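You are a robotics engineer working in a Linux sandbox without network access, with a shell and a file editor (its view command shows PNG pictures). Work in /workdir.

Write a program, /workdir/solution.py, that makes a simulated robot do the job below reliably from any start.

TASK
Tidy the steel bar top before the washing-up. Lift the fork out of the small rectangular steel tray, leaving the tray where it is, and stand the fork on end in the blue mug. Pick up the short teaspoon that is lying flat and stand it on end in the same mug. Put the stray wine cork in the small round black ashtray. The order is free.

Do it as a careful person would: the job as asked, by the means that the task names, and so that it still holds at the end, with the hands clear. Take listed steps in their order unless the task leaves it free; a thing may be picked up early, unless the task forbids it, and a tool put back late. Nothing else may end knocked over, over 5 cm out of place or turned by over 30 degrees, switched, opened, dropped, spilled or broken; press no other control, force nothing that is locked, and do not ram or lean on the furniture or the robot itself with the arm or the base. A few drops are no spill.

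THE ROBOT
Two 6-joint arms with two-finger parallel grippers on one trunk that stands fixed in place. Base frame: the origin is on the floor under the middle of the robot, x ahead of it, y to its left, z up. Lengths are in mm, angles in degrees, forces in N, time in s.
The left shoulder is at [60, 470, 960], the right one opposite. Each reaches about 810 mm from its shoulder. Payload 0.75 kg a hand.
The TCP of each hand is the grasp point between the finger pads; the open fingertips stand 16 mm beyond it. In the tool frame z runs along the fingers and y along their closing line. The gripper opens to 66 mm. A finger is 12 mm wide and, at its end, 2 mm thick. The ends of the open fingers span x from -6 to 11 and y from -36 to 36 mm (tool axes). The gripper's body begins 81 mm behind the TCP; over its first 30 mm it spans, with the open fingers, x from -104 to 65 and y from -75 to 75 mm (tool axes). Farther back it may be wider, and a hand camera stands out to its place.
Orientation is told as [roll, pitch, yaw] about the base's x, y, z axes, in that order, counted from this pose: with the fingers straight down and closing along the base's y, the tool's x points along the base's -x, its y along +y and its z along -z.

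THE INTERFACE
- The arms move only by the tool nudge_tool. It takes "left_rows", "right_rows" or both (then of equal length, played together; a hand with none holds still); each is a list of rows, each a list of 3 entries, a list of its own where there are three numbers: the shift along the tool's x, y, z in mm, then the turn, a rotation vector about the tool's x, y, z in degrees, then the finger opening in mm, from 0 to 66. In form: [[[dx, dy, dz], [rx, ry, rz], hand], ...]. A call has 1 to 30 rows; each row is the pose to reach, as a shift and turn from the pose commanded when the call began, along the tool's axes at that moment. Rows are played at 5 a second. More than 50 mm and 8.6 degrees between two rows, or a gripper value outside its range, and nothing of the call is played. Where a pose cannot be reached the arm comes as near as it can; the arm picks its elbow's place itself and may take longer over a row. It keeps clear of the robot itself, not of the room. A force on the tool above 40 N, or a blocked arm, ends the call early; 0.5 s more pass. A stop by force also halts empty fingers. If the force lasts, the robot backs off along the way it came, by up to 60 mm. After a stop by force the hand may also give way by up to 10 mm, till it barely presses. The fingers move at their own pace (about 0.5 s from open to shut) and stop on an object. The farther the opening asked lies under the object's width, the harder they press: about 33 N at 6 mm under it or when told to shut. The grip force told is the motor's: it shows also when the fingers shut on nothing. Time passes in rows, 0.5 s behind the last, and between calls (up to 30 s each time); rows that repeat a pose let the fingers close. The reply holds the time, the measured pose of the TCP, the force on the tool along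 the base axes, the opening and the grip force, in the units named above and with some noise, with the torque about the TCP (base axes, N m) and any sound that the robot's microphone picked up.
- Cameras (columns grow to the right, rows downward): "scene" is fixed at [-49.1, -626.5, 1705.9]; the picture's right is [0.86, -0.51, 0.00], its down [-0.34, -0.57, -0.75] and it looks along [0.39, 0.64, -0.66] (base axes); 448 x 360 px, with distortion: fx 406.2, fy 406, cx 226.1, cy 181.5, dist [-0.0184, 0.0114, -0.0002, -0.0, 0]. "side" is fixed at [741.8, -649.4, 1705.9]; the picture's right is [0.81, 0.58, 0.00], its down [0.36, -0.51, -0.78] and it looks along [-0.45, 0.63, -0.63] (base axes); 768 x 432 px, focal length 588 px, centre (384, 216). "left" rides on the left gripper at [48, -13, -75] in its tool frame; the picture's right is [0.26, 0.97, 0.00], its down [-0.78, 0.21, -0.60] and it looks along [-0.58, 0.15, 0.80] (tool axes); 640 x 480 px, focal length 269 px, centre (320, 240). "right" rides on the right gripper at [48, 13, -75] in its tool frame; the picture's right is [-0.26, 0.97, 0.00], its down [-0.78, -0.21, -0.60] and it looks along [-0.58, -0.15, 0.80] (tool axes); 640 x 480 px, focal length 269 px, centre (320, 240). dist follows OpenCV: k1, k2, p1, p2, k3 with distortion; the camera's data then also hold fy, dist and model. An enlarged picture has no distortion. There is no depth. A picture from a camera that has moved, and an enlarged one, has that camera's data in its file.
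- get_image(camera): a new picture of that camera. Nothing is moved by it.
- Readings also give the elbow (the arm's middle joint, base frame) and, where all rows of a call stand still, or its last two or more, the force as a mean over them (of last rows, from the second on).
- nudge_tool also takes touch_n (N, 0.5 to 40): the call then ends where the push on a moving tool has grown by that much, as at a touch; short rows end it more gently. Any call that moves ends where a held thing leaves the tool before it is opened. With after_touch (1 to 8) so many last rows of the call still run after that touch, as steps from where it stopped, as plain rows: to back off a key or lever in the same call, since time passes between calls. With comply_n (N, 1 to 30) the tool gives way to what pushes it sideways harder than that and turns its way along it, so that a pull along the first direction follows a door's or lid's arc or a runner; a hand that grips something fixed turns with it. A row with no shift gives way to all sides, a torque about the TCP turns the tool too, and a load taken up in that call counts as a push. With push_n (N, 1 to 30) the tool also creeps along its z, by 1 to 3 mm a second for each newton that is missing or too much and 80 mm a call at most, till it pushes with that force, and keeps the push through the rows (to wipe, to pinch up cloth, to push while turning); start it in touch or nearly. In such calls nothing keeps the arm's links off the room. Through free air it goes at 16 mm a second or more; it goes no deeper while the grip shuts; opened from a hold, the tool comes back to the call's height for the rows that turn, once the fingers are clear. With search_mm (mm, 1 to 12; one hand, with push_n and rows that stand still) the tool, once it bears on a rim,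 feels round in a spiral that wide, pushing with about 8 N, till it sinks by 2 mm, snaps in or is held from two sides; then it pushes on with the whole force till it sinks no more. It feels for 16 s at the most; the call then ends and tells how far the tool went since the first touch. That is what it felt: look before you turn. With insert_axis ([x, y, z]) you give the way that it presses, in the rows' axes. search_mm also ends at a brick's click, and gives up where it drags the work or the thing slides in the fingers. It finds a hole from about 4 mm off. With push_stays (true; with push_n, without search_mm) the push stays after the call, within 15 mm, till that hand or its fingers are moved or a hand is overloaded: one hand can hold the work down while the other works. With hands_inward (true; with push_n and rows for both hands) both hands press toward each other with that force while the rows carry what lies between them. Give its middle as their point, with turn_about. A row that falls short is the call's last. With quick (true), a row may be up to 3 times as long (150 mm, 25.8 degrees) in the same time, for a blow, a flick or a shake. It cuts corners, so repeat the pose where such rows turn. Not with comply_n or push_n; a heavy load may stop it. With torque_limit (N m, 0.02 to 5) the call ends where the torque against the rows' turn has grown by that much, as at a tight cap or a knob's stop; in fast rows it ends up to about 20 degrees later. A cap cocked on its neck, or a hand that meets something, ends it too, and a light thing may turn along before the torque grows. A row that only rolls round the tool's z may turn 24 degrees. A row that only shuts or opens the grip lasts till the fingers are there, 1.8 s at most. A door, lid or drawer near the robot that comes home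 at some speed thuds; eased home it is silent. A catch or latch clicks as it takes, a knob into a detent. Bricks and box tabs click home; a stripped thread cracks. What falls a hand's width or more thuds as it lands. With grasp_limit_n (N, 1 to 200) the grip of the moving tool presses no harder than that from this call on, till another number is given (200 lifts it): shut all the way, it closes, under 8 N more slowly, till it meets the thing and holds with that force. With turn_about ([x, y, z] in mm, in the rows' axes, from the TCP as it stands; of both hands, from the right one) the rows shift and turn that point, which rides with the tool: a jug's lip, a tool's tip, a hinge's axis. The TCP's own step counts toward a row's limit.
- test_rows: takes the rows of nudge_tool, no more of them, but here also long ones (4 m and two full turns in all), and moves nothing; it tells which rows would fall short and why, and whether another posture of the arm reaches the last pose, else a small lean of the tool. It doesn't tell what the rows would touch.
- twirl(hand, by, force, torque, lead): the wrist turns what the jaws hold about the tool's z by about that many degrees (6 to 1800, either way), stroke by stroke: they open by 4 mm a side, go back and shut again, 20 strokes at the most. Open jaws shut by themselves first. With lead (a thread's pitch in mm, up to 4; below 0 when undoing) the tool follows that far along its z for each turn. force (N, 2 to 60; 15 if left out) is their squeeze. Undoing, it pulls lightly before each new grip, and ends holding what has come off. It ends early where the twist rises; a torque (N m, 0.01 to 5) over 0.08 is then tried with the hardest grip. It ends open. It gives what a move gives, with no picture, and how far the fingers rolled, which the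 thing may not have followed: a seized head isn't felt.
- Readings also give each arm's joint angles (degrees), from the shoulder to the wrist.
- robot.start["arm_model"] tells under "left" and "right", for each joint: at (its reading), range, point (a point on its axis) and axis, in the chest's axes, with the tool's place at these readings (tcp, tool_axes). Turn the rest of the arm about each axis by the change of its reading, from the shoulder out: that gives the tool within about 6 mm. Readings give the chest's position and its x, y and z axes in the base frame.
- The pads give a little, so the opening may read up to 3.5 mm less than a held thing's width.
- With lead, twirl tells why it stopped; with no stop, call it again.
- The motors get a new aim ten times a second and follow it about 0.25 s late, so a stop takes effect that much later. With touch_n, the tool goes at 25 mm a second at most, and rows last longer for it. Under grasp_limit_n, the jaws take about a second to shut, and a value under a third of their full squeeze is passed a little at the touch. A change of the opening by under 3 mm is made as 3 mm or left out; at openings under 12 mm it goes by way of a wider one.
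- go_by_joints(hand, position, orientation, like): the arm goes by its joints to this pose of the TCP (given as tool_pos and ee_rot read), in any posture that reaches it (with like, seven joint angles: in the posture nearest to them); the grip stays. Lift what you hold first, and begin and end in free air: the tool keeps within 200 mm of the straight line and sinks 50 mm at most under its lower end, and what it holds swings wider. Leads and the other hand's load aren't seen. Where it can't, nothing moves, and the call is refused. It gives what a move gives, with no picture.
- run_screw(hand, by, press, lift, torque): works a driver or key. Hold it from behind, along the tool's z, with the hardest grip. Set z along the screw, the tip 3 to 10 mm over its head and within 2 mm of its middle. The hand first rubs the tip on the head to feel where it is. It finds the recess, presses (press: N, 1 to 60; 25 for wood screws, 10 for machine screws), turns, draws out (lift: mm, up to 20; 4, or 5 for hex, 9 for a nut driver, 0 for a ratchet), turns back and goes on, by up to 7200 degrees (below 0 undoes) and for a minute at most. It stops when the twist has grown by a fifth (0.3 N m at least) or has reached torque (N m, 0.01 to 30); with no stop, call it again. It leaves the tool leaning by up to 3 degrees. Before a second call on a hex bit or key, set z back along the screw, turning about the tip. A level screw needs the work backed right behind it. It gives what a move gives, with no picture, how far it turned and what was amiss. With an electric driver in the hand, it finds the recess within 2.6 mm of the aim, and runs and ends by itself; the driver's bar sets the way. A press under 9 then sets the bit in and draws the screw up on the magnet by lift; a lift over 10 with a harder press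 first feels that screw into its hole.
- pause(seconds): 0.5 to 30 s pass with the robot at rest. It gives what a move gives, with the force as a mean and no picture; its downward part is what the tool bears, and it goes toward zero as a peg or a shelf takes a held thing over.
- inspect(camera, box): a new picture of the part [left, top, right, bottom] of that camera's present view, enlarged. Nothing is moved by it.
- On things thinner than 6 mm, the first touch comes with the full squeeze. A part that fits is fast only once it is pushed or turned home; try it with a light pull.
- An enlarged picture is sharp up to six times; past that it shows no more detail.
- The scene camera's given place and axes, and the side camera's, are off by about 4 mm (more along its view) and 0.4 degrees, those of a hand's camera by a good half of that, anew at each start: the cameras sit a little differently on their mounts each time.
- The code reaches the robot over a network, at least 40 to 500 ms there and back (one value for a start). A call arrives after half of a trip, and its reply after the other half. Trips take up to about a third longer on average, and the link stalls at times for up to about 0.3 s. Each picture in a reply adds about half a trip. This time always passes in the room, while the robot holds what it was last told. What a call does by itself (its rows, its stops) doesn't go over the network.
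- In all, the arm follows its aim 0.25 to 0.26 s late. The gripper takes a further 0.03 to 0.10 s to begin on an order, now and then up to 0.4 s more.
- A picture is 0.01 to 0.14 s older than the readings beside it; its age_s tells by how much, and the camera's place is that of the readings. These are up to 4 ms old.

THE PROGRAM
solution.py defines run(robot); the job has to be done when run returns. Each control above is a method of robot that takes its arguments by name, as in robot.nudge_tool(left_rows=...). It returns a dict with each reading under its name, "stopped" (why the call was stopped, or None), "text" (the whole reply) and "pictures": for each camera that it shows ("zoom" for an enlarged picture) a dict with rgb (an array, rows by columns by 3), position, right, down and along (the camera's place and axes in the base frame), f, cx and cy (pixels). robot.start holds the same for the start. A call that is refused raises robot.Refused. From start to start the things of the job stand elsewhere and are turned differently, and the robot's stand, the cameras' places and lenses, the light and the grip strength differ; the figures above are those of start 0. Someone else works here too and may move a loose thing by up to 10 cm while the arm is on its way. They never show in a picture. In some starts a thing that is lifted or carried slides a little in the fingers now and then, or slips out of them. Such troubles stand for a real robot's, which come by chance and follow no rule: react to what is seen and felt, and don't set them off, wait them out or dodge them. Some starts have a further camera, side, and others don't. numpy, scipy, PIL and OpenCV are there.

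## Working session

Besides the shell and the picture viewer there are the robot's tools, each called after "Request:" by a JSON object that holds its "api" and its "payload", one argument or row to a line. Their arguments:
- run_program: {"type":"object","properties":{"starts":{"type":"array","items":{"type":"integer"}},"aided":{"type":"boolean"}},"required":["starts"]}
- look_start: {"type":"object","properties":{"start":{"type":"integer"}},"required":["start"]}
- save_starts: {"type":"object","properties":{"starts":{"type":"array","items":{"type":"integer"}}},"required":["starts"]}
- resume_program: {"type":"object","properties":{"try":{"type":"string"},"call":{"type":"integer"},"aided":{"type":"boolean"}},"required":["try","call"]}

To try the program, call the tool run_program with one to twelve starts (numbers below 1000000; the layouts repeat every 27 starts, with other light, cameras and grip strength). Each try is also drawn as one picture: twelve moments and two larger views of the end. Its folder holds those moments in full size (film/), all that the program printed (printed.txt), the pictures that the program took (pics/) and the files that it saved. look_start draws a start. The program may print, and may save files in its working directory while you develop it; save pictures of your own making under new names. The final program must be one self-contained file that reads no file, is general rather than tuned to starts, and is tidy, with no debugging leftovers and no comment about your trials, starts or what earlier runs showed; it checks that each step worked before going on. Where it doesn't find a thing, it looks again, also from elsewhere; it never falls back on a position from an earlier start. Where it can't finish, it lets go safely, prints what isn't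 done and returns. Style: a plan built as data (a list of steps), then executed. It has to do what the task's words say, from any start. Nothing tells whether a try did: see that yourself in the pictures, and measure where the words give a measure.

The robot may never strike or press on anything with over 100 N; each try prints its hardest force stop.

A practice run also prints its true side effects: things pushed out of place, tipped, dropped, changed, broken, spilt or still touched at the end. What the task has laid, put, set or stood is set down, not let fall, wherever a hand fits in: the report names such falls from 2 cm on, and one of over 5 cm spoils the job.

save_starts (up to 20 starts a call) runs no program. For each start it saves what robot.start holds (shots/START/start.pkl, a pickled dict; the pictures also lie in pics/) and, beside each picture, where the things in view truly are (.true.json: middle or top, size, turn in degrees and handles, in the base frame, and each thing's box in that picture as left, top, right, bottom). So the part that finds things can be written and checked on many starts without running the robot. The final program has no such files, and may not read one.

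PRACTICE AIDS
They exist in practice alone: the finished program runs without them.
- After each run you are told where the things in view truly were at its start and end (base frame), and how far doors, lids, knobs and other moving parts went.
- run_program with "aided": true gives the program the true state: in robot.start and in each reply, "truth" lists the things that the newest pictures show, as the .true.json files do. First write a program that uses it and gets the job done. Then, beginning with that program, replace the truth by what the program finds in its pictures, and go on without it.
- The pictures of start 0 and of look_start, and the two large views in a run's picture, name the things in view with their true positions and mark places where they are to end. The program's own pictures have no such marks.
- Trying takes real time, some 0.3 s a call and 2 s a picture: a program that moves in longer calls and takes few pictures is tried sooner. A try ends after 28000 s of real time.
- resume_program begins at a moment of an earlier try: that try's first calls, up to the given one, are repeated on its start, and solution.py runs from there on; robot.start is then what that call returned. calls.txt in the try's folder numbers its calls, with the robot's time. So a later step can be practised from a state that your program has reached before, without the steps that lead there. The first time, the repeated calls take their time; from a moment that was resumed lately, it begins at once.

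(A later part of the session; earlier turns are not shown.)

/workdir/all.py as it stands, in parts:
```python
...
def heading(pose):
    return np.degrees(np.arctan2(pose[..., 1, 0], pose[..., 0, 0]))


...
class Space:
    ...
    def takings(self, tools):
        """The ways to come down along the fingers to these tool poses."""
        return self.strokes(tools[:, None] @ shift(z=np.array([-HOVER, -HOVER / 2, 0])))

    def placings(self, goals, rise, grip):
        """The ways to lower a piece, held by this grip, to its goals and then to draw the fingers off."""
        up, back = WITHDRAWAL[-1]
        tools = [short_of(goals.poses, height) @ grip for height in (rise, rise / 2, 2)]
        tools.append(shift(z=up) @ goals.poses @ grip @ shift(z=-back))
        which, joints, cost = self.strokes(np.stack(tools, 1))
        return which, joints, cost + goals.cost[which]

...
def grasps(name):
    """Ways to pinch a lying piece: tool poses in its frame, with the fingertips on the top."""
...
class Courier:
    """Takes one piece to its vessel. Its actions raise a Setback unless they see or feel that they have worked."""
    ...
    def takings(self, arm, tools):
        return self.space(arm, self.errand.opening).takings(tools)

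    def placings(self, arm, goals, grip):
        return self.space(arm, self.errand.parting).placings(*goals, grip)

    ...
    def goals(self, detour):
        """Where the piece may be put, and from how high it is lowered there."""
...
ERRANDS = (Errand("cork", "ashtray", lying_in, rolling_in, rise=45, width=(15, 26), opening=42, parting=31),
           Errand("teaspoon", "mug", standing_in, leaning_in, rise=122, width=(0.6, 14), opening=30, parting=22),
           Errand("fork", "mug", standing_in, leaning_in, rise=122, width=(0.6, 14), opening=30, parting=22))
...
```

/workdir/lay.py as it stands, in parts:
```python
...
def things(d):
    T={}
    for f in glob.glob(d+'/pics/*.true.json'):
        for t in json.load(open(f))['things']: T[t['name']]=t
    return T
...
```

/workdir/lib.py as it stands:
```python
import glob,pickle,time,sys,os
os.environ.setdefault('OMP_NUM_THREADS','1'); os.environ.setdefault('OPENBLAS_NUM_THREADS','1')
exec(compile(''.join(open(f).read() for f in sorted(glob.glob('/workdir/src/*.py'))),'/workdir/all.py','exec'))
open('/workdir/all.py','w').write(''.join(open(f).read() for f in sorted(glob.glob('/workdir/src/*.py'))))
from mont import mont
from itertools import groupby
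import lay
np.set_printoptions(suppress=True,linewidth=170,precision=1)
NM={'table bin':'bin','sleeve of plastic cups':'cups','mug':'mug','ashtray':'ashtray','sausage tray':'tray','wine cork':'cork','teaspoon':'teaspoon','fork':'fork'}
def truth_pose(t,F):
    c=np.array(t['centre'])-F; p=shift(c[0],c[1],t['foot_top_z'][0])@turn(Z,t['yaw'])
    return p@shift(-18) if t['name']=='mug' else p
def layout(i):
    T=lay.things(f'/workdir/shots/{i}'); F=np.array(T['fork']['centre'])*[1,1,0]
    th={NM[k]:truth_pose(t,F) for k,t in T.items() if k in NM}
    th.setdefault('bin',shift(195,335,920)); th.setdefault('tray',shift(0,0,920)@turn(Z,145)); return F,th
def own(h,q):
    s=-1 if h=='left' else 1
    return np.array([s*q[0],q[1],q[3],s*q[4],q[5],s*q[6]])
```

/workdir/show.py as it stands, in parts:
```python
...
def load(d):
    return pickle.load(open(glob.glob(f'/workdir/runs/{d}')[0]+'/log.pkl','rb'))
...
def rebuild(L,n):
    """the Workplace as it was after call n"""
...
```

Request:
{"api": "run_program", "payload": {
  "starts": [32,34,40,28,35,27,23,26],
  "aided": true
}}

```text
start 32: the program ran to its end; ended at 327 s after 162 calls; force stops 0; side effects: none; picture: runs/014_start32/film.png
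truly, at the start (base frame, mm): fork middle [420.0, -230.0, 935.0], turned 178.0 degrees; mug middle [650.0, -60.0, 968.0], turned 79.0 degrees; teaspoon middle [355.0, -19.0, 927.0], turned -41.0 degrees; wine cork middle [462.0, 45.0, 931.0], turned 122.0 degrees; ashtray middle [312.0, 200.0, 934.0], turned -120.0 degrees; white beer tap middle [470.0, 535.0, 1275.0], turned to -0.0 degrees (shut 0.0, open 50.0); dark beer tap middle [470.0, 335.0, 1275.0], turned to 0.0 degrees (shut 0.0, open 50.0); amber beer tap middle [470.0, 690.0, 1275.0], turned to 0.0 degrees (shut 0.0, open 50.0); cherry beer tap middle [470.0, 225.0, 1275.0], turned to -0.0 degrees (shut 0.0, open 50.0); sleeve of plastic cups middle [525.0, 250.0, 1020.0], turned 0.0 degrees; sink spout middle [602.0, -602.0, 1035.0], turned to -26.0 degrees (shut -42.0, open 42.0); sausage tray middle [420.0, -230.0, 932.0], turned 145.0 degrees; spray bottle middle [635.0, 285.0, 1039.0], turned -70.0 degrees; hot tap middle [679.0, -581.0, 967.0], turned to 0.0 degrees (shut 0.0, open 180.0)
truly, at the end (base frame, mm): fork middle [667.0, -60.0, 1007.0], turned -140.0 degrees; mug middle [651.0, -60.0, 968.0], turned 79.0 degrees; teaspoon middle [671.0, -63.0, 993.0], turned -164.0 degrees; wine cork middle [316.0, 199.0, 939.0], turned -19.0 degrees; ashtray middle [312.0, 200.0, 934.0], turned -119.0 degrees; white beer tap middle [470.0, 535.0, 1275.0], turned to -0.0 degrees (shut 0.0, open 50.0); dark beer tap middle [470.0, 335.0, 1275.0], turned to 0.0 degrees (shut 0.0, open 50.0); amber beer tap middle [470.0, 690.0, 1275.0], turned to 0.0 degrees (shut 0.0, open 50.0); cherry beer tap middle [470.0, 225.0, 1275.0], turned to -0.0 degrees (shut 0.0, open 50.0); sleeve of plastic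 cups middle [525.0, 250.0, 1020.0], turned 0.0 degrees; sink spout middle [602.0, -602.0, 1035.0], turned to -26.0 degrees (shut -42.0, open 42.0); sausage tray middle [421.0, -226.0, 932.0], turned 146.0 degrees; spray bottle middle [635.0, 285.0, 1039.0], turned -70.0 degrees
truly, parts that move: white beer tap turns from 0 (shut) to 50 (open) degrees: -0 at the start, -0 to -0 on the way, -0 at the end; dark beer tap turns from 0 (shut) to 50 (open) degrees: 0 at the start, 0 to 0 on the way, 0 at the end; amber beer tap turns from 0 (shut) to 50 (open) degrees: 0 at the start, 0 to 0 on the way, 0 at the end; cherry beer tap turns from 0 (shut) to 50 (open) degrees: -0 at the start, -0 to -0 on the way, -0 at the end; sink spout turns from -42 (shut) to 42 (open) degrees: -26 at the start, -26 to -26 on the way, -26 at the end; hot tap turns from 0 (shut) to 180 (open) degrees: 0 at the start, 0 to 0 on the way, 0 at the end; spray bottle trigger turns from 0 (shut) to 20 (open) degrees: -0 at the start, -0 to -0 on the way, -0 at the end
cork inside 0.27
teaspoon inside 0.2
fork inside 0.14
fork inside 0.14
fork inside 0.17
cpu 47 calls 162

start 34: the program ran to its end; ended at 299 s after 186 calls; force stops 0; side effects: none; picture: runs/014_start34/film.png
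truly, at the start (base frame, mm): fork middle [470.0, -130.0, 935.0], turned 178.0 degrees; mug middle [587.0, 40.0, 968.0], turned 0.0 degrees; teaspoon middle [444.0, 33.0, 927.0], turned -1.0 degrees; wine cork middle [517.0, 172.0, 931.0], turned -61.0 degrees; ashtray middle [367.0, 380.0, 934.0], turned 166.0 degrees; cherry beer tap middle [520.0, 325.0, 1275.0], turned to -0.0 degrees (shut 0.0, open 50.0); sink spout middle [652.0, -502.0, 1035.0], turned to -26.0 degrees (shut -42.0, open 42.0); dark beer tap middle [520.0, 435.0, 1275.0], turned to 0.0 degrees (shut 0.0, open 50.0); sleeve of plastic cups middle [575.0, 350.0, 1020.0], turned 0.0 degrees; sausage tray middle [470.0, -130.0, 932.0], turned 145.0 degrees
truly, at the end (base frame, mm): fork middle [591.0, 55.0, 1007.0], turned -144.0 degrees; mug middle [587.0, 40.0, 968.0], turned 0.0 degrees; teaspoon middle [587.0, 18.0, 993.0], turned 148.0 degrees; wine cork middle [365.0, 379.0, 939.0], turned 137.0 degrees; ashtray middle [367.0, 380.0, 934.0], turned 166.0 degrees; dark beer tap middle [520.0, 435.0, 1275.0], turned to 0.0 degrees (shut 0.0, open 50.0); cherry beer tap middle [520.0, 325.0, 1275.0], turned to -0.0 degrees (shut 0.0, open 50.0); white beer tap middle [520.0, 635.0, 1275.0], turned to -0.0 degrees (shut 0.0, open 50.0); sleeve of plastic cups middle [575.0, 350.0, 1020.0], turned 0.0 degrees; sink spout middle [652.0, -502.0, 1035.0], turned to -26.0 degrees (shut -42.0, open 42.0); spray bottle trigger middle [675.0, 413.0, 1113.0], turned to -0.0 degrees (shut 0.0, open 20.0); amber beer tap middle [520.0, 790.0, 1275.0], turned to 0.0 degrees (shut 0.0, open 50.0)
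truly, parts that move: cherry beer tap turns from 0 (shut) to 50 (open) degrees: -0 at the start, -0 to -0 on the way, -0 at the end; sink spout turns from -42 (shut) to 42 (open) degrees: -26 at the start, -26 to -26 on the way, -26 at the end; dark beer tap turns from 0 (shut) to 50 (open) degrees: 0 at the start, 0 to 0 on the way, 0 at the end; white beer tap turns from 0 (shut) to 50 (open) degrees: -0 at the start, -0 to -0 on the way, -0 at the end; spray bottle trigger turns from 0 (shut) to 20 (open) degrees: -0 at the start, -0 to -0 on the way, -0 at the end; amber beer tap turns from 0 (shut) to 50 (open) degrees: 0 at the start, 0 to 0 on the way, 0 at the end; hot tap turns from 0 (shut) to 180 (open) degrees: 0 at the start, 0 to 0 on the way, 0 at the end
cork inside 0.28
Setback: [73 approach teaspoon] no hand gets a grip on the teaspoon
teaspoon inside 0.19
Setback: [163 lower fork] the fork has caught on something
fork inside 0.25
cpu 54 calls 186

start 40: the program ran to its end; ended at 259 s after 160 calls; force stops 0; side effects: none; picture: runs/014_start40/film.png
truly, at the start (base frame, mm): fork middle [420.0, -230.0, 935.0], turned 178.0 degrees; mug middle [537.0, -60.0, 968.0], turned 0.0 degrees; teaspoon middle [353.0, -53.0, 927.0], turned -172.0 degrees; wine cork middle [429.0, 131.0, 931.0], turned -176.0 degrees; ashtray middle [320.0, 177.0, 934.0], turned -56.0 degrees; dark beer tap middle [470.0, 335.0, 1275.0], turned to 0.0 degrees (shut 0.0, open 50.0); cherry beer tap middle [470.0, 225.0, 1275.0], turned to -0.0 degrees (shut 0.0, open 50.0); sleeve of plastic cups middle [525.0, 250.0, 1020.0], turned 0.0 degrees; sink spout middle [602.0, -602.0, 1035.0], turned to -26.0 degrees (shut -42.0, open 42.0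); sausage tray middle [420.0, -230.0, 932.0], turned 145.0 degrees; spray bottle middle [635.0, 285.0, 1039.0], turned -70.0 degrees; hot tap middle [679.0, -581.0, 967.0], turned to 0.0 degrees (shut 0.0, open 180.0)
truly, at the end (base frame, mm): fork middle [523.0, -33.0, 1009.0], turned -109.0 degrees; mug middle [537.0, -60.0, 968.0], turned 0.0 degrees; teaspoon middle [544.0, -62.0, 992.0], turned 170.0 degrees; wine cork middle [318.0, 177.0, 939.0], turned -178.0 degrees; ashtray middle [320.0, 181.0, 934.0], turned -55.0 degrees; dark beer tap middle [470.0, 335.0, 1275.0], turned to 0.0 degrees (shut 0.0, open 50.0); cherry beer tap middle [470.0, 225.0, 1275.0], turned to -0.0 degrees (shut 0.0, open 50.0); sleeve of plastic cups middle [525.0, 250.0, 1020.0], turned 0.0 degrees; sink spout middle [602.0, -602.0, 1035.0], turned to -26.0 degrees (shut -42.0, open 42.0); sausage tray middle [420.0, -230.0, 932.0], turned 145.0 degrees; spray bottle middle [635.0, 285.0, 1039.0], turned -70.0 degrees
truly, parts that move: dark beer tap turns from 0 (shut) to 50 (open) degrees: 0 at the start, 0 to 0 on the way, 0 at the end; cherry beer tap turns from 0 (shut) to 50 (open) degrees: -0 at the start, -0 to -0 on the way, -0 at the end; sink spout turns from -42 (shut) to 42 (open) degrees: -26 at the start, -26 to -26 on the way, -26 at the end; hot tap turns from 0 (shut) to 180 (open) degrees: 0 at the start, 0 to 0 on the way, 0 at the end; white beer tap turns from 0 (shut) to 50 (open) degrees: -0 at the start, -0 to -0 on the way, -0 at the end
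cork inside 0.24
teaspoon inside 0.25
fork inside 0.25
cpu 42 calls 160

start 28: the program ran to its end; ended at 306 s after 199 calls; force stops 0; side effects: none; picture: runs/014_start28/film.png
truly, at the start (base frame, mm): fork middle [520.0, -130.0, 935.0], turned 178.0 degrees; mug middle [635.0, 57.0, 968.0], turned 6.0 degrees; teaspoon middle [473.0, 60.0, 927.0], turned 14.0 degrees; wine cork middle [513.0, 135.0, 931.0], turned 87.0 degrees; ashtray middle [412.0, 231.0, 934.0], turned 125.0 degrees; dark beer tap middle [570.0, 435.0, 1275.0], turned to 0.0 degrees (shut 0.0, open 50.0); cherry beer tap middle [570.0, 325.0, 1275.0], turned to -0.0 degrees (shut 0.0, open 50.0); white beer tap middle [570.0, 635.0, 1275.0], turned to -0.0 degrees (shut 0.0, open 50.0); sleeve of plastic cups middle [625.0, 350.0, 1020.0], turned 0.0 degrees; sink spout middle [702.0, -502.0, 1035.0], turned to -26.0 degrees (shut -42.0, open 42.0); spray bottle trigger middle [725.0, 413.0, 1113.0], turned to -0.0 degrees (shut 0.0, open 20.0)
truly, at the end (base frame, mm): fork middle [645.0, 54.0, 1008.0], turned 170.0 degrees; mug middle [635.0, 57.0, 968.0], turned 6.0 degrees; teaspoon middle [617.0, 29.0, 992.0], turned 76.0 degrees; wine cork middle [414.0, 234.0, 939.0], turned 28.0 degrees; ashtray middle [412.0, 231.0, 934.0], turned 125.0 degrees; dark beer tap middle [570.0, 435.0, 1275.0], turned to 0.0 degrees (shut 0.0, open 50.0); cherry beer tap middle [570.0, 325.0, 1275.0], turned to -0.0 degrees (shut 0.0, open 50.0); white beer tap middle [570.0, 635.0, 1275.0], turned to -0.0 degrees (shut 0.0, open 50.0); sleeve of plastic cups middle [625.0, 350.0, 1020.0], turned 0.0 degrees; sink spout middle [702.0, -502.0, 1035.0], turned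 to -26.0 degrees (shut -42.0, open 42.0); spray bottle trigger middle [725.0, 413.0, 1113.0], turned to -0.0 degrees (shut 0.0, open 20.0)
truly, parts that move: dark beer tap turns from 0 (shut) to 50 (open) degrees: 0 at the start, 0 to 0 on the way, 0 at the end; cherry beer tap turns from 0 (shut) to 50 (open) degrees: -0 at the start, -0 to -0 on the way, -0 at the end; white beer tap turns from 0 (shut) to 50 (open) degrees: -0 at the start, -0 to -0 on the way, -0 at the end; sink spout turns from -42 (shut) to 42 (open) degrees: -26 at the start, -26 to -26 on the way, -26 at the end; spray bottle trigger turns from 0 (shut) to 20 (open) degrees: -0 at the start, -0 to -0 on the way, -0 at the end; hot tap turns from 0 (shut) to 180 (open) degrees: 0 at the start, 0 to 0 on the way, 0 at the end
cork inside 0.22
teaspoon inside 0.29
fork inside 0.36
cpu 42 calls 199

start 35: the program ran to its end; ended at 246 s after 153 calls; force stops 0; side effects: none; picture: runs/014_start35/film.png
truly, at the start (base frame, mm): fork middle [420.0, -130.0, 935.0], turned 178.0 degrees; mug middle [642.0, 37.0, 968.0], turned -53.0 degrees; teaspoon middle [346.0, 55.0, 927.0], turned 177.0 degrees; wine cork middle [393.0, 114.0, 931.0], turned 150.0 degrees; ashtray middle [443.0, 206.0, 934.0], turned 71.0 degrees; cherry beer tap middle [470.0, 325.0, 1275.0], turned to -0.0 degrees (shut 0.0, open 50.0); dark beer tap middle [470.0, 435.0, 1275.0], turned to 0.0 degrees (shut 0.0, open 50.0); sink spout middle [602.0, -502.0, 1035.0], turned to -26.0 degrees (shut -42.0, open 42.0); sleeve of plastic cups middle [525.0, 350.0, 1020.0], turned 0.0 degrees; table bin middle [615.0, 205.0, 1005.0], turned 0.0 degrees; spray bottle trigger middle [625.0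, 413.0, 1113.0], turned to -0.0 degrees (shut 0.0, open 20.0); hot tap middle [679.0, -481.0, 967.0], turned to 0.0 degrees (shut 0.0, open 180.0); sausage tray middle [420.0, -130.0, 932.0], turned 145.0 degrees; spray bottle middle [635.0, 385.0, 1039.0], turned -70.0 degrees; cold tap middle [679.0, -607.0, 967.0], turned to -0.0 degrees (shut 0.0, open 180.0)
truly, at the end (base frame, mm): fork middle [612.0, 30.0, 1006.0], turned 43.0 degrees; mug middle [642.0, 37.0, 968.0], turned -52.0 degrees; teaspoon middle [609.0, 50.0, 990.0], turned 5.0 degrees; wine cork middle [442.0, 207.0, 939.0], turned 168.0 degrees; ashtray middle [443.0, 206.0, 934.0], turned 71.0 degrees; dark beer tap middle [470.0, 435.0, 1275.0], turned to 0.0 degrees (shut 0.0, open 50.0); cherry beer tap middle [470.0, 325.0, 1275.0], turned to -0.0 degrees (shut 0.0, open 50.0); sleeve of plastic cups middle [525.0, 350.0, 1020.0], turned 0.0 degrees; sink spout middle [602.0, -502.0, 1035.0], turned to -26.0 degrees (shut -42.0, open 42.0); spray bottle trigger middle [625.0, 413.0, 1113.0], turned to -0.0 degrees (shut 0.0, open 20.0); spray bottle middle [635.0, 385.0, 1039.0], turned -70.0 degrees; hot tap middle [679.0, -481.0, 967.0], turned to 0.0 degrees (shut 0.0, open 180.0)
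truly, parts that move: cherry beer tap turns from 0 (shut) to 50 (open) degrees: -0 at the start, -0 to -0 on the way, -0 at the end; dark beer tap turns from 0 (shut) to 50 (open) degrees: 0 at the start, 0 to 0 on the way, 0 at the end; sink spout turns from -42 (shut) to 42 (open) degrees: -26 at the start, -26 to -26 on the way, -26 at the end; spray bottle trigger turns from 0 (shut) to 20 (open) degrees: -0 at the start, -0 to -0 on the way, -0 at the end; hot tap turns from 0 (shut) to 180 (open) degrees: 0 at the start, 0 to 0 on the way, 0 at the end; cold tap turns from 0 (shut) to 180 (open) degrees: -0 at the start, -0 to -0 on the way, -0 at the end
cork inside 0.27
teaspoon inside 0.16
fork inside 0.15
cpu 43 calls 153

start 27: the program ran to its end; ended at 310 s after 186 calls; force stops 0; side effects: none; picture: runs/014_start27/film.png
truly, at the start (base frame, mm): fork middle [420.0, -180.0, 935.0], turned 178.0 degrees; mug middle [621.0, -10.0, 968.0], turned 84.0 degrees; teaspoon middle [367.0, 0.0, 927.0], turned 172.0 degrees; wine cork middle [310.0, 82.0, 931.0], turned 46.0 degrees; ashtray middle [342.0, 320.0, 934.0], turned 47.0 degrees; cherry beer tap middle [470.0, 275.0, 1275.0], turned to -0.0 degrees (shut 0.0, open 50.0); dark beer tap middle [470.0, 385.0, 1275.0], turned to 0.0 degrees (shut 0.0, open 50.0); sink spout middle [602.0, -552.0, 1035.0], turned to -26.0 degrees (shut -42.0, open 42.0); sleeve of plastic cups middle [525.0, 300.0, 1020.0], turned 0.0 degrees; sausage tray middle [420.0, -180.0, 932.0], turned 145.0 degrees; table bin middle [615.0, 155.0, 1005.0], turned 0.0 degrees; hot tap middle [679.0, -531.0, 967.0], turned to 0.0 degrees (shut 0.0, open 180.0); spray bottle trigger middle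 [625.0, 363.0, 1113.0], turned to -0.0 degrees (shut 0.0, open 20.0)
truly, at the end (base frame, mm): fork middle [633.0, -5.0, 1007.0], turned -126.0 degrees; mug middle [621.0, -10.0, 968.0], turned 84.0 degrees; teaspoon middle [640.0, -11.0, 993.0], turned -153.0 degrees; wine cork middle [339.0, 326.0, 939.0], turned 74.0 degrees; ashtray middle [337.0, 321.0, 934.0], turned 47.0 degrees; dark beer tap middle [470.0, 385.0, 1275.0], turned to 0.0 degrees (shut 0.0, open 50.0); white beer tap middle [470.0, 585.0, 1275.0], turned to -0.0 degrees (shut 0.0, open 50.0); cherry beer tap middle [470.0, 275.0, 1275.0], turned to -0.0 degrees (shut 0.0, open 50.0); sleeve of plastic cups middle [525.0, 300.0, 1020.0], turned 0.0 degrees; amber beer tap middle [470.0, 740.0, 1275.0], turned to 0.0 degrees (shut 0.0, open 50.0); sink spout middle [602.0, -552.0, 1035.0], turned to -26.0 degrees (shut -42.0, open 42.0); spray bottle trigger middle [625.0, 363.0, 1113.0], turned to -0.0 degrees (shut 0.0, open 20.0); spray bottle middle [635.0, 335.0, 1039.0], turned -70.0 degrees; sausage tray middle [422.0, -173.0, 932.0], turned 146.0 degrees
truly, parts that move: cherry beer tap turns from 0 (shut) to 50 (open) degrees: -0 at the start, -0 to -0 on the way, -0 at the end; dark beer tap turns from 0 (shut) to 50 (open) degrees: 0 at the start, 0 to 0 on the way, 0 at the end; sink spout turns from -42 (shut) to 42 (open) degrees: -26 at the start, -26 to -26 on the way, -26 at the end; hot tap turns from 0 (shut) to 180 (open) degrees: 0 at the start, 0 to 0 on the way, 0 at the end; spray bottle trigger turns from 0 (shut) to 20 (open) degrees: -0 at the start, -0 to -0 on the way, -0 at the end; white beer tap turns from 0 (shut) to 50 (open) degrees: -0 at the start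, -0 to -0 on the way, -0 at the end; amber beer tap turns from 0 (shut) to 50 (open) degrees: 0 at the start, 0 to 0 on the way, 0 at the end
cork inside 0.26
teaspoon inside 0.19
fork inside 0.18
cpu 52 calls 186

start 23: the program ran to its end; ended at 363 s after 184 calls; force stops 0; side effects: none; picture: runs/014_start23/film.png
truly, at the start (base frame, mm): fork middle [470.0, -180.0, 935.0], turned 178.0 degrees; mug middle [587.0, -10.0, 968.0], turned 0.0 degrees; teaspoon middle [421.0, -2.0, 927.0], turned 160.0 degrees; wine cork middle [486.0, 259.0, 931.0], turned 94.0 degrees; ashtray middle [388.0, 139.0, 934.0], turned 64.0 degrees; dark beer tap middle [520.0, 385.0, 1275.0], turned to 0.0 degrees (shut 0.0, open 50.0); cherry beer tap middle [520.0, 275.0, 1275.0], turned to -0.0 degrees (shut 0.0, open 50.0); sleeve of plastic cups middle [575.0, 300.0, 1020.0], turned 0.0 degrees; sink spout middle [652.0, -552.0, 1035.0], turned to -26.0 degrees (shut -42.0, open 42.0); spray bottle trigger middle [675.0, 363.0, 1113.0], turned to -0.0 degrees (shut 0.0, open 20.0); sausage tray middle [470.0, -180.0, 932.0], turned 145.0 degrees; spray bottle middle [685.0, 335.0, 1039.0], turned -70.0 degrees
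truly, at the end (base frame, mm): fork middle [586.0, 10.0, 1007.0], turned -128.0 degrees; mug middle [587.0, -10.0, 968.0], turned 0.0 degrees; teaspoon middle [593.0, 5.0, 993.0], turned -159.0 degrees; wine cork middle [383.0, 137.0, 939.0], turned 62.0 degrees; ashtray middle [388.0, 139.0, 934.0], turned 64.0 degrees; dark beer tap middle [520.0, 385.0, 1275.0], turned to 0.0 degrees (shut 0.0, open 50.0); cherry beer tap middle [520.0, 275.0, 1275.0], turned to -0.0 degrees (shut 0.0, open 50.0); sleeve of plastic cups middle [575.0, 300.0, 1020.0], turned 0.0 degrees; sink spout middle [652.0, -552.0, 1035.0], turned to -26.0 degrees (shut -42.0, open 42.0); sausage tray middle [471.0, -175.0, 932.0], turned 146.0 degrees
truly, parts that move: dark beer tap turns from 0 (shut) to 50 (open) degrees: 0 at the start, 0 to 0 on the way, 0 at the end; cherry beer tap turns from 0 (shut) to 50 (open) degrees: -0 at the start, -0 to -0 on the way, -0 at the end; sink spout turns from -42 (shut) to 42 (open) degrees: -26 at the start, -26 to -26 on the way, -26 at the end; spray bottle trigger turns from 0 (shut) to 20 (open) degrees: -0 at the start, -0 to -0 on the way, -0 at the end; hot tap turns from 0 (shut) to 180 (open) degrees: 0 at the start, 0 to 0 on the way, 0 at the end; white beer tap turns from 0 (shut) to 50 (open) degrees: -0 at the start, -0 to -0 on the way, -0 at the end
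cork inside 0.26
teaspoon inside 0.2
fork inside 0.21
cpu 48 calls 184

start 26: the program ran to its end; ended at 287 s after 188 calls; force stops 0; side effects: none; picture: runs/014_start26/film.png
truly, at the start (base frame, mm): fork middle [420.0, -130.0, 935.0], turned 178.0 degrees; mug middle [551.0, 58.0, 968.0], turned -178.0 degrees; teaspoon middle [370.0, 30.0, 927.0], turned -180.0 degrees; wine cork middle [452.0, 135.0, 931.0], turned -3.0 degrees; ashtray middle [334.0, 277.0, 934.0], turned -154.0 degrees; cherry beer tap middle [470.0, 325.0, 1275.0], turned to -0.0 degrees (shut 0.0, open 50.0); dark beer tap middle [470.0, 435.0, 1275.0], turned to 0.0 degrees (shut 0.0, open 50.0); sleeve of plastic cups middle [525.0, 350.0, 1020.0], turned 0.0 degrees; sink spout middle [602.0, -502.0, 1035.0], turned to -26.0 degrees (shut -42.0, open 42.0); table bin middle [615.0, 205.0, 1005.0], turned 0.0 degrees; hot tap middle [679.0, -481.0, 967.0], turned to 0.0 degrees (shut 0.0, open 180.0); sausage tray middle [420.0, -130.0, 932.0], turned 145.0 degrees; spray bottle middle [635.0, 385.0, 1039.0], turned -70.0 degrees; cold tap middle [679.0, -607.0, 967.0], turned to -0.0 degrees (shut 0.0, open 180.0)
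truly, at the end (base frame, mm): fork middle [590.0, 73.0, 1007.0], turned -146.0 degrees; mug middle [551.0, 58.0, 968.0], turned -178.0 degrees; teaspoon middle [590.0, 69.0, 990.0], turned 146.0 degrees; wine cork middle [336.0, 274.0, 939.0], turned -3.0 degrees; ashtray middle [335.0, 281.0, 934.0], turned -153.0 degrees; dark beer tap middle [470.0, 435.0, 1275.0], turned to 0.0 degrees (shut 0.0, open 50.0); cherry beer tap middle [470.0, 325.0, 1275.0], turned to -0.0 degrees (shut 0.0, open 50.0); white beer tap middle [470.0, 635.0, 1275.0], turned to -0.0 degrees (shut 0.0, open 50.0); sleeve of plastic cups middle [525.0, 350.0, 1020.0], turned 0.0 degrees; sink spout middle [602.0, -502.0, 1035.0], turned to -26.0 degrees (shut -42.0, open 42.0); spray bottle middle [635.0, 385.0, 1039.0], turned -70.0 degrees; hot tap middle [679.0, -481.0, 967.0], turned to 0.0 degrees (shut 0.0, open 180.0); sausage tray middle [420.0, -130.0, 932.0], turned 145.0 degrees
truly, parts that move: cherry beer tap turns from 0 (shut) to 50 (open) degrees: -0 at the start, -0 to -0 on the way, -0 at the end; dark beer tap turns from 0 (shut) to 50 (open) degrees: 0 at the start, 0 to 0 on the way, 0 at the end; sink spout turns from -42 (shut) to 42 (open) degrees: -26 at the start, -26 to -26 on the way, -26 at the end; hot tap turns from 0 (shut) to 180 (open) degrees: 0 at the start, 0 to 0 on the way, 0 at the end; cold tap turns from 0 (shut) to 180 (open) degrees: -0 at the start, -0 to -0 on the way, -0 at the end; white beer tap turns from 0 (shut) to 50 (open) degrees: -0 at the start, -0 to -0 on the way, -0 at the end; spray bottle trigger turns from 0 (shut) to 20 (open) degrees: -0 at the start, -0 to -0 on the way, -0 at the end
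cork inside 0.31
teaspoon inside 0.18
fork inside 0.19
cpu 51 calls 188
```

```bash
cd /workdir; python t46.py '014*' | tail -8; python show.py '014*34' 'lower fork' 'recover fork' 'bring fork' 'release fork'; python show.py '014*32' 'take teaspoon' 'take fork'; python show.py '014*27' 'take fork'
```

```text
014_start23 | teas r over level  -1.9 truez 996 tilt  90 -> z 993 tilt  76 | fork r over level  -1.0 truez 1024 tilt  91 -> z 1007 tilt  61
014_start26 | teas l over level   3.1 truez 995 tilt  82 -> z 990 tilt  73 | fork r over level   3.7 truez 1023 tilt  89 -> z 1007 tilt  61
014_start27 | teas r over level  -1.5 truez 996 tilt  91 -> z 993 tilt  75 | fork r over level  -1.7 truez 1024 tilt  91 -> z 1007 tilt  61
014_start28 | teas l over level   2.5 truez 996 tilt  92 -> z 992 tilt  74 | fork l over level   0.1 truez 1024 tilt  94 -> z 1008 tilt  62
014_start32 | teas r over level   8.3 truez 1005 tilt  83 -> z 993 tilt  75 | fork r over level  -0.9 truez 1024 tilt  90 -> z 1007 tilt  61
014_start34 | teas l over level   0.7 truez 996 tilt  90 -> z 993 tilt  76 | fork r over level  -2.5 truez 1028 tilt  92 -> z 1007 tilt  61
014_start35 | teas l over level   2.8 truez 998 tilt  97 -> z 990 tilt 117 | fork r over level  -0.5 truez 1023 tilt 104 -> z 1006 tilt 132
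014_start40 | teas r over level   1.4 truez 995 tilt  82 -> z 992 tilt  73 | fork r over level  -1.9 truez 1022 tilt  81 -> z 1009 tilt  62
157 bring fork r 25 tcp [  96.5  177.3 1172.2] err [-0.1  0.4 -1.9] F [-16. -14.  -1.] gap 7.8  (array([ 109.,  173., 1148.]), 92.0, 91)
158 bring fork get_image {'camera': 'right'}
159 bring fork inspect {'camera': 'scene', 'box': [251, 194, 388, 304]}
160 bring fork inspect {'camera': 'side', 'box': [248, 194, 403, 281]}
161 lower fork r 10 tcp [  99.3  176.5 1112. ] err [ 2.2 -0.8 -0.2] F [3. 3. 5.] gap 7.8  (array([ 112.,  174., 1089.]), 62.0, 93)
162 lower fork r 8 tcp [  94.5  176.7 1088.6] err [-2.6 -0.6 24.5] F [ 5.  4. 14.] gap 7.8  (array([ 108.,  174., 1067.]), 46.0, 94)
163 lower fork r 1 tcp [  95.3  177.2 1088.1] err [ 0.9  0.5 -0.5] F [-4. -4.  4.] gap 7.8  (array([ 109.,  174., 1067.]), 45.0, 93)
164 recover fo r 10 tcp [  99.7  178.7 1162.7] err [ 3.2  1.3 -9.5] F [-1.  1. -8.] gap 7.8  (array([ 112.,  174., 1139.]), 124.0, 90)
165 bring fork r 6 tcp [  86.9  171.2 1173.8] err [ 0.2  0.1 -0.3] F [18. 18. -0.] gap 7.8  (array([  99.,  167., 1151.]), 60.0, 92)
166 bring fork get_image {'camera': 'right'}
167 bring fork inspect {'camera': 'scene', 'box': [251, 194, 388, 304]}
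168 bring fork inspect {'camera': 'side', 'box': [247, 194, 402, 281]}
169 lower fork r 9 tcp [  86.9  171.7 1114.2] err [0.2 0.8 1.2] F [3. 2. 5.] gap 7.8  (array([ 100.,  168., 1092.]), 55.0, 93)
170 lower fork r 8 tcp [  86.4  170.9 1063.9] err [-0.3  0.  -0.2] F [2. 3. 5.] gap 7.8  (array([ 100.,  168., 1042.]), 62.0, 92)
171 lower fork r 1 tcp [  87.1  169.8 1060.6] err [ 0.7 -1.1 -3.3] F [2. 3. 5.] gap 7.8  (array([ 100.,  168., 1039.]), 62.0, 92)
172 lower fork r 1 tcp [  87.2  169.1 1059. ] err [ 0.1 -0.6 -1.6] F [3. 4. 5.] gap 7.8  (array([ 100.,  167., 1037.]), 62.0, 92)
173 lower fork r 1 tcp [  87.3  169.9 1054.6] err [ 0.2  0.8 -4.4] F [-2. -2.  5.] gap 7.8  (array([ 100.,  168., 1033.]), 62.0, 92)
174 lower fork r 1 tcp [  87.5  170.2 1052.1] err [ 0.2  0.3 -2.5] F [-1. -0.  5.] gap 7.8  (array([ 101.,  168., 1031.]), 63.0, 92)
175 lower fork r 1 tcp [  87.3  170.1 1049.6] err [-0.2 -0.1 -2.5] F [-2. -1.  6.] gap 7.8  (array([ 101.,  168., 1028.]), 62.0, 92)
176 lower fork get_image {'camera': 'right'}
177 lower fork inspect {'camera': 'scene', 'box': [251, 194, 388, 304]}
178 lower fork inspect {'camera': 'side', 'box': [247, 194, 402, 281]}
179 release fo r 1 tcp [  87.2  170.  1048.8] err [-0.1 -0.1 -0.8] F [ 0.  0. -1.] gap 21.8  (array([ 121.,  185., 1007.]), -144.0, 61)
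180 release fo r 6 tcp [  82.5  166.9 1068.1] err [0.3 0.1 0.1] F [14. 16. -5.] gap 21.8  (array([ 121.,  185., 1007.]), -144.0, 61)
181 release fo r 7 tcp [  52.9  146.7 1074.8] err [ 0.9 -1.1 -0.4] F [13. 16. -3.] gap 21.8  (array([ 121.,  185., 1007.]), -144.0, 61)
79 take teasp r 7 tcp [-89.8 235.8 961.6] err [ 0.2 -0.2  0.5] F [2. 1. 6.] gap 30.0  (array([-65., 211., 927.]), -41.0, 0)
80 take teasp r 6 tcp [-95.1 240.6 943.8] err [ 0.   0.  -0.2] F [3. 3. 5.] gap 30.0  (array([-65., 211., 927.]), -41.0, 0)
81 take teasp r 1 tcp [-95.8 241.2 940.7] err [-0.6  0.6 -3.1] F [2. 3. 6.] gap 30.0  (array([-65., 211., 927.]), -41.0, 0)
82 take teasp r 1 tcp [-96.  240.7 937.1] err [-0.3 -0.4 -3.6] F [3. 3. 5.] gap 30.0  (array([-65., 211., 927.]), -41.0, 0)
83 take teasp r 1 tcp [-95.4 241.6 937.1] err [0.6 0.8 0. ] F [10. 13. 14.] gap 29.2  (array([-65., 211., 927.]), -41.0, 0)
84 take teasp r 1 tcp [-95.9 241.4 936.5] err [-0.5 -0.2 -0.6] F [10. 12. 18.] gap 29.2  (array([-65., 211., 927.]), -41.0, 0)
85 take teasp r 1 tcp [-96.1 241.2 937. ] err [-0.2 -0.3  0.5] F [-11. -17.  -2.] gap 30.2  (array([-65., 211., 927.]), -41.0, 0)
86 take teasp r 1 tcp [-96.4 241.4 936.7] err [-0.3  0.2 -0.3] F [ -9. -13.   0.] gap 7.2  (array([-66., 210., 927.]), -42.0, 0)
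87 take teasp r 8 tcp [-82.9 230.1 989.4] err [ 2.2 -1.  -0.1] F [-8. -9. -9.] gap 7.2  (array([-53., 199., 980.]), -42.0, 1)
88 take teaspoon get_image {'camera': 'right'}
120 take fork r 6 tcp [ 38.    1.1 965.8] err [0.3 0.1 0.3] F [2. 2. 6.] gap 30.0  (array([  0.,   0., 935.]), 178.0, 0)
121 take fork r 6 tcp [ 39.9   2.7 948.4] err [-1.2  1.9  0.7] F [2. 1. 6.] gap 30.0  (array([  0.,   0., 935.]), 178.0, 0)
122 take fork r 1 tcp [ 40.    1.8 945.1] err [ 0.1 -0.8 -3.3] F [1. 3. 6.] gap 30.0  (array([  0.,   0., 935.]), 178.0, 0)
123 take fork r 1 tcp [ 39.6   1.6 942.8] err [-0.4 -0.2 -2.3] F [2. 3. 5.] gap 30.0  (array([  0.,   0., 935.]), 178.0, 0)
124 take fork r 1 tcp [ 39.9   1.8 940.2] err [ 0.3  0.2 -2.6] F [3. 3. 9.] gap 30.0  (array([  0.,   0., 935.]), 178.0, 0)
125 take fork r 1 tcp [ 40.4   2.2 940.3] err [0.6 0.4 0.1] F [ 1.  4. 14.] gap 30.2  (array([  0.,   0., 935.]), 178.0, 0)
126 take fork r 1 tcp [ 40.7   2.5 940.5] err [0.2 0.2 0.2] F [ 4.  4. 19.] gap 30.2  (array([  1.,   0., 935.]), 178.0, 0)
127 take fork r 1 tcp [ 40.6   2.  940.5] err [-0.1 -0.5 -0. ] F [-3.  0.  5.] gap 29.8  (array([  1.,   0., 935.]), 178.0, 0)
128 take fork r 1 tcp [ 41.3   0.1 940.5] err [ 0.7 -1.9 -0. ] F [-4. -2.  5.] gap 8.5  (array([  1.,  -2., 935.]), 177.0, 0)
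129 take fork r 8 tcp [ 32.9   1.6 992.5] err [-0.3  1.3 -2.3] F [ -0.   0. -10.] gap 8.5  (array([ -7.,  -1., 987.]), 177.0, 1)
130 take fork get_image {'camera': 'right'}
153 take fork r 6 tcp [ 35.4   2.2 966.1] err [-0.7  1.6  0.6] F [1. 3. 6.] gap 30.1  (array([  0.,   0., 935.]), 178.0, 0)
154 take fork r 6 tcp [ 38.8   0.4 948. ] err [-0.8 -0.1  0.4] F [3. 3. 6.] gap 30.1  (array([  0.,   0., 935.]), 178.0, 0)
155 take fork r 1 tcp [ 38.7   0.4 944.8] err [-0.   0.  -3.2] F [2. 4. 6.] gap 30.1  (array([  0.,   0., 935.]), 178.0, 0)
156 take fork r 1 tcp [ 39.4  -0.1 941.1] err [ 0.6 -0.5 -3.7] F [ 8.  8. 10.] gap 30.1  (array([  0.,   0., 935.]), 178.0, 0)
157 take fork r 1 tcp [ 39.6   0.1 941.1] err [0.3 0.2 0. ] F [ 5.  6. 15.] gap 30.1  (array([  0.,   0., 935.]), 178.0, 0)
158 take fork r 1 tcp [ 40.5  -0.3 941.1] err [ 0.9 -0.4 -0.1] F [ 6.  8. 18.] gap 30.4  (array([  1.,   0., 935.]), 178.0, 0)
159 take fork r 1 tcp [ 40.2  -0.5 941. ] err [-0.3 -0.2 -0. ] F [-2. -0.  6.] gap 30.1  (array([  1.,   0., 935.]), 178.0, 0)
160 take fork r 1 tcp [ 41.6  -2.4 941.4] err [ 1.3 -2.   0.4] F [ 7.  6. 12.] gap 8.4  (array([  2.,  -1., 935.]), 177.0, 0)
161 take fork r 8 tcp [ 31.6  -1.1 993.8] err [-2.1  1.  -2. ] F [ 1. -0. -9.] gap 8.4  (array([ -9.,  -1., 988.]), 178.0, 0)
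162 take fork get_image {'camera': 'right'}
```

View /workdir/runs/014_start28/film.png

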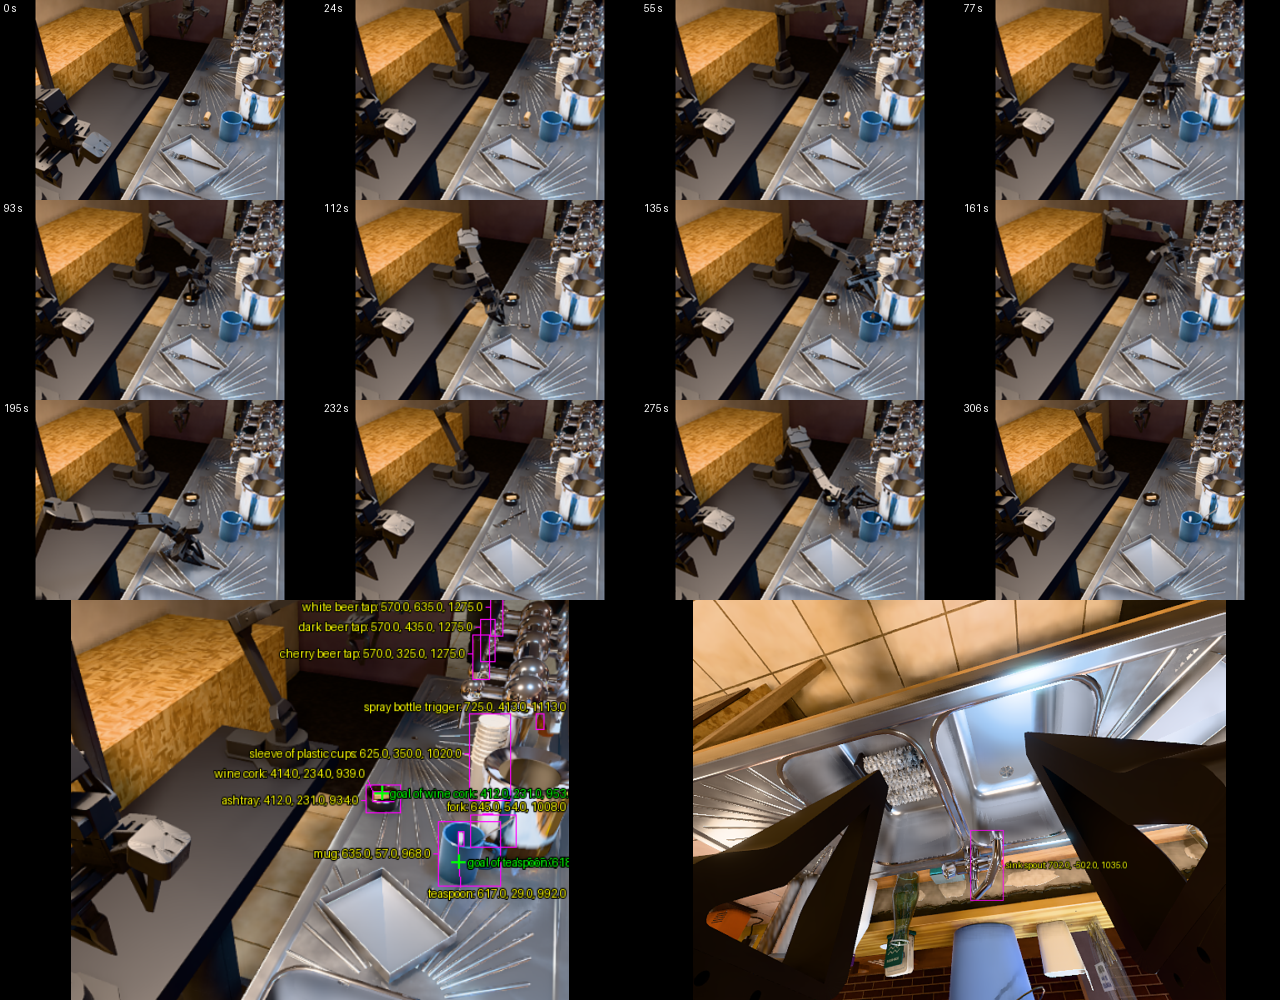

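```bash
cd /workdir && cat > t48.py <<'E'
from show import *
L=load(sys.argv[1]); name=sys.argv[2]
n=[i for i,c in enumerate(L['calls']) if c['phase']=='approach '+name][0]
W=rebuild(L,n); W.things.pop('cork',0)
print({k:(v[:2,3],round(float(heading(v)))) for k,v in W.things.items()})
W.stowed={'teaspoon'} if name=='fork' else set()
C=Courier(W,[e for e in ERRANDS if e.piece==name][0])
grips=grasps(name); goals=C.goals(False)
lean=np.round(90-np.degrees(np.arccos(goals[0].poses[:,2,2])))
for arm in W.arms.values():
    which,j,cost=C.takings(arm,W.things[name]@grips.poses); tk={}
    for w,c in zip(which,cost): tk[w]=min(tk.get(w,1e9),c)
    best={}; free={}
    for k in range(len(grips.cost)):
        w,e,pc=C.placings(arm,goals,grips.poses[k])
        for l in np.unique(lean[w]):
            m=pc[lean[w]==l].min()+grips.cost[k]
            if m<free.get(l,(1e9,))[0]: free[l]=(round(m),k,round(grips.cost[k]))
            if k in tk and m+tk[k]<best.get(l,(1e9,))[0]: best[l]=(round(m+tk[k]),k,round(grips.cost[k]),round(tk[k]))
    print(arm.hand,'direct',best); print('   any grip',free)
g=C.goals(True); print('detour',np.sort(g[0].cost)[:10])
E
python t48.py '014*35' fork; python t48.py '014*35' teaspoon;  python t48.py '014*28' fork
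```

```text
{'mug': (array([212.5, 182.5]), -54), 'ashtray': (array([ 24.1, 337.6]), 3), 'tray': (array([1.4, 1.7]), 145), 'fork': (array([-1.7,  2.2]), 178), 'teaspoon': (array([220.9, 182.1]), 176)}
left direct {}
   any grip {np.float64(-10.0): (87, 39, 0), np.float64(0.0): (38, 33, 0), np.float64(8.0): (176, 107, 52)}
right direct {np.float64(-10.0): (97, 33, 0, 0)}
   any grip {np.float64(-10.0): (97, 33, 0)}
detour [83.4 83.4 83.4 83.4 83.4 83.4 83.4 83.4 83.4 83.4]
{'mug': (array([212.7, 182.6]), -54), 'ashtray': (array([ 27.7, 335.5]), 0), 'tray': (array([1.4, 1.7]), 145), 'fork': (array([-1.7,  2.2]), 178), 'teaspoon': (array([-70.8, 186.5]), 178)}
left direct {np.float64(8.0): (123, 107, 50, 0), np.float64(0.0): (34, 111, 4, 0), np.float64(-10.0): (123, 117, 4, 18)}
   any grip {np.float64(8.0): (123, 107, 50), np.float64(0.0): (34, 111, 4), np.float64(-10.0): (95, 123, 4)}
right direct {}
   any grip {np.float64(-10.0): (112, 117, 4)}
detour [78.5 78.5 78.5 78.5 78.5 78.5 78.5 78.5 78.5 78.5]
{'mug': (array([ 99.3, 189. ]), 6), 'ashtray': (array([-103.6,  362.5]), 1), 'tray': (array([0.7, 1.8]), 145), 'fork': (array([-1.2,  1.2]), 178), 'teaspoon': (array([105.6, 180.7]), 136)}
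left direct {}
   any grip {np.float64(8.0): (7, 32, 0), np.float64(-10.0): (86, 39, 0), np.float64(0.0): (4, 38, 0), np.float64(16.0): (81, 28, 46)}
right direct {np.float64(-10.0): (181, 181, 52, 12)}
   any grip {np.float64(-10.0): (99, 33, 0)}
detour [49.7 50.  50.7 51.7 52.4 52.9 53.7 53.9 55.6 57.6]
```

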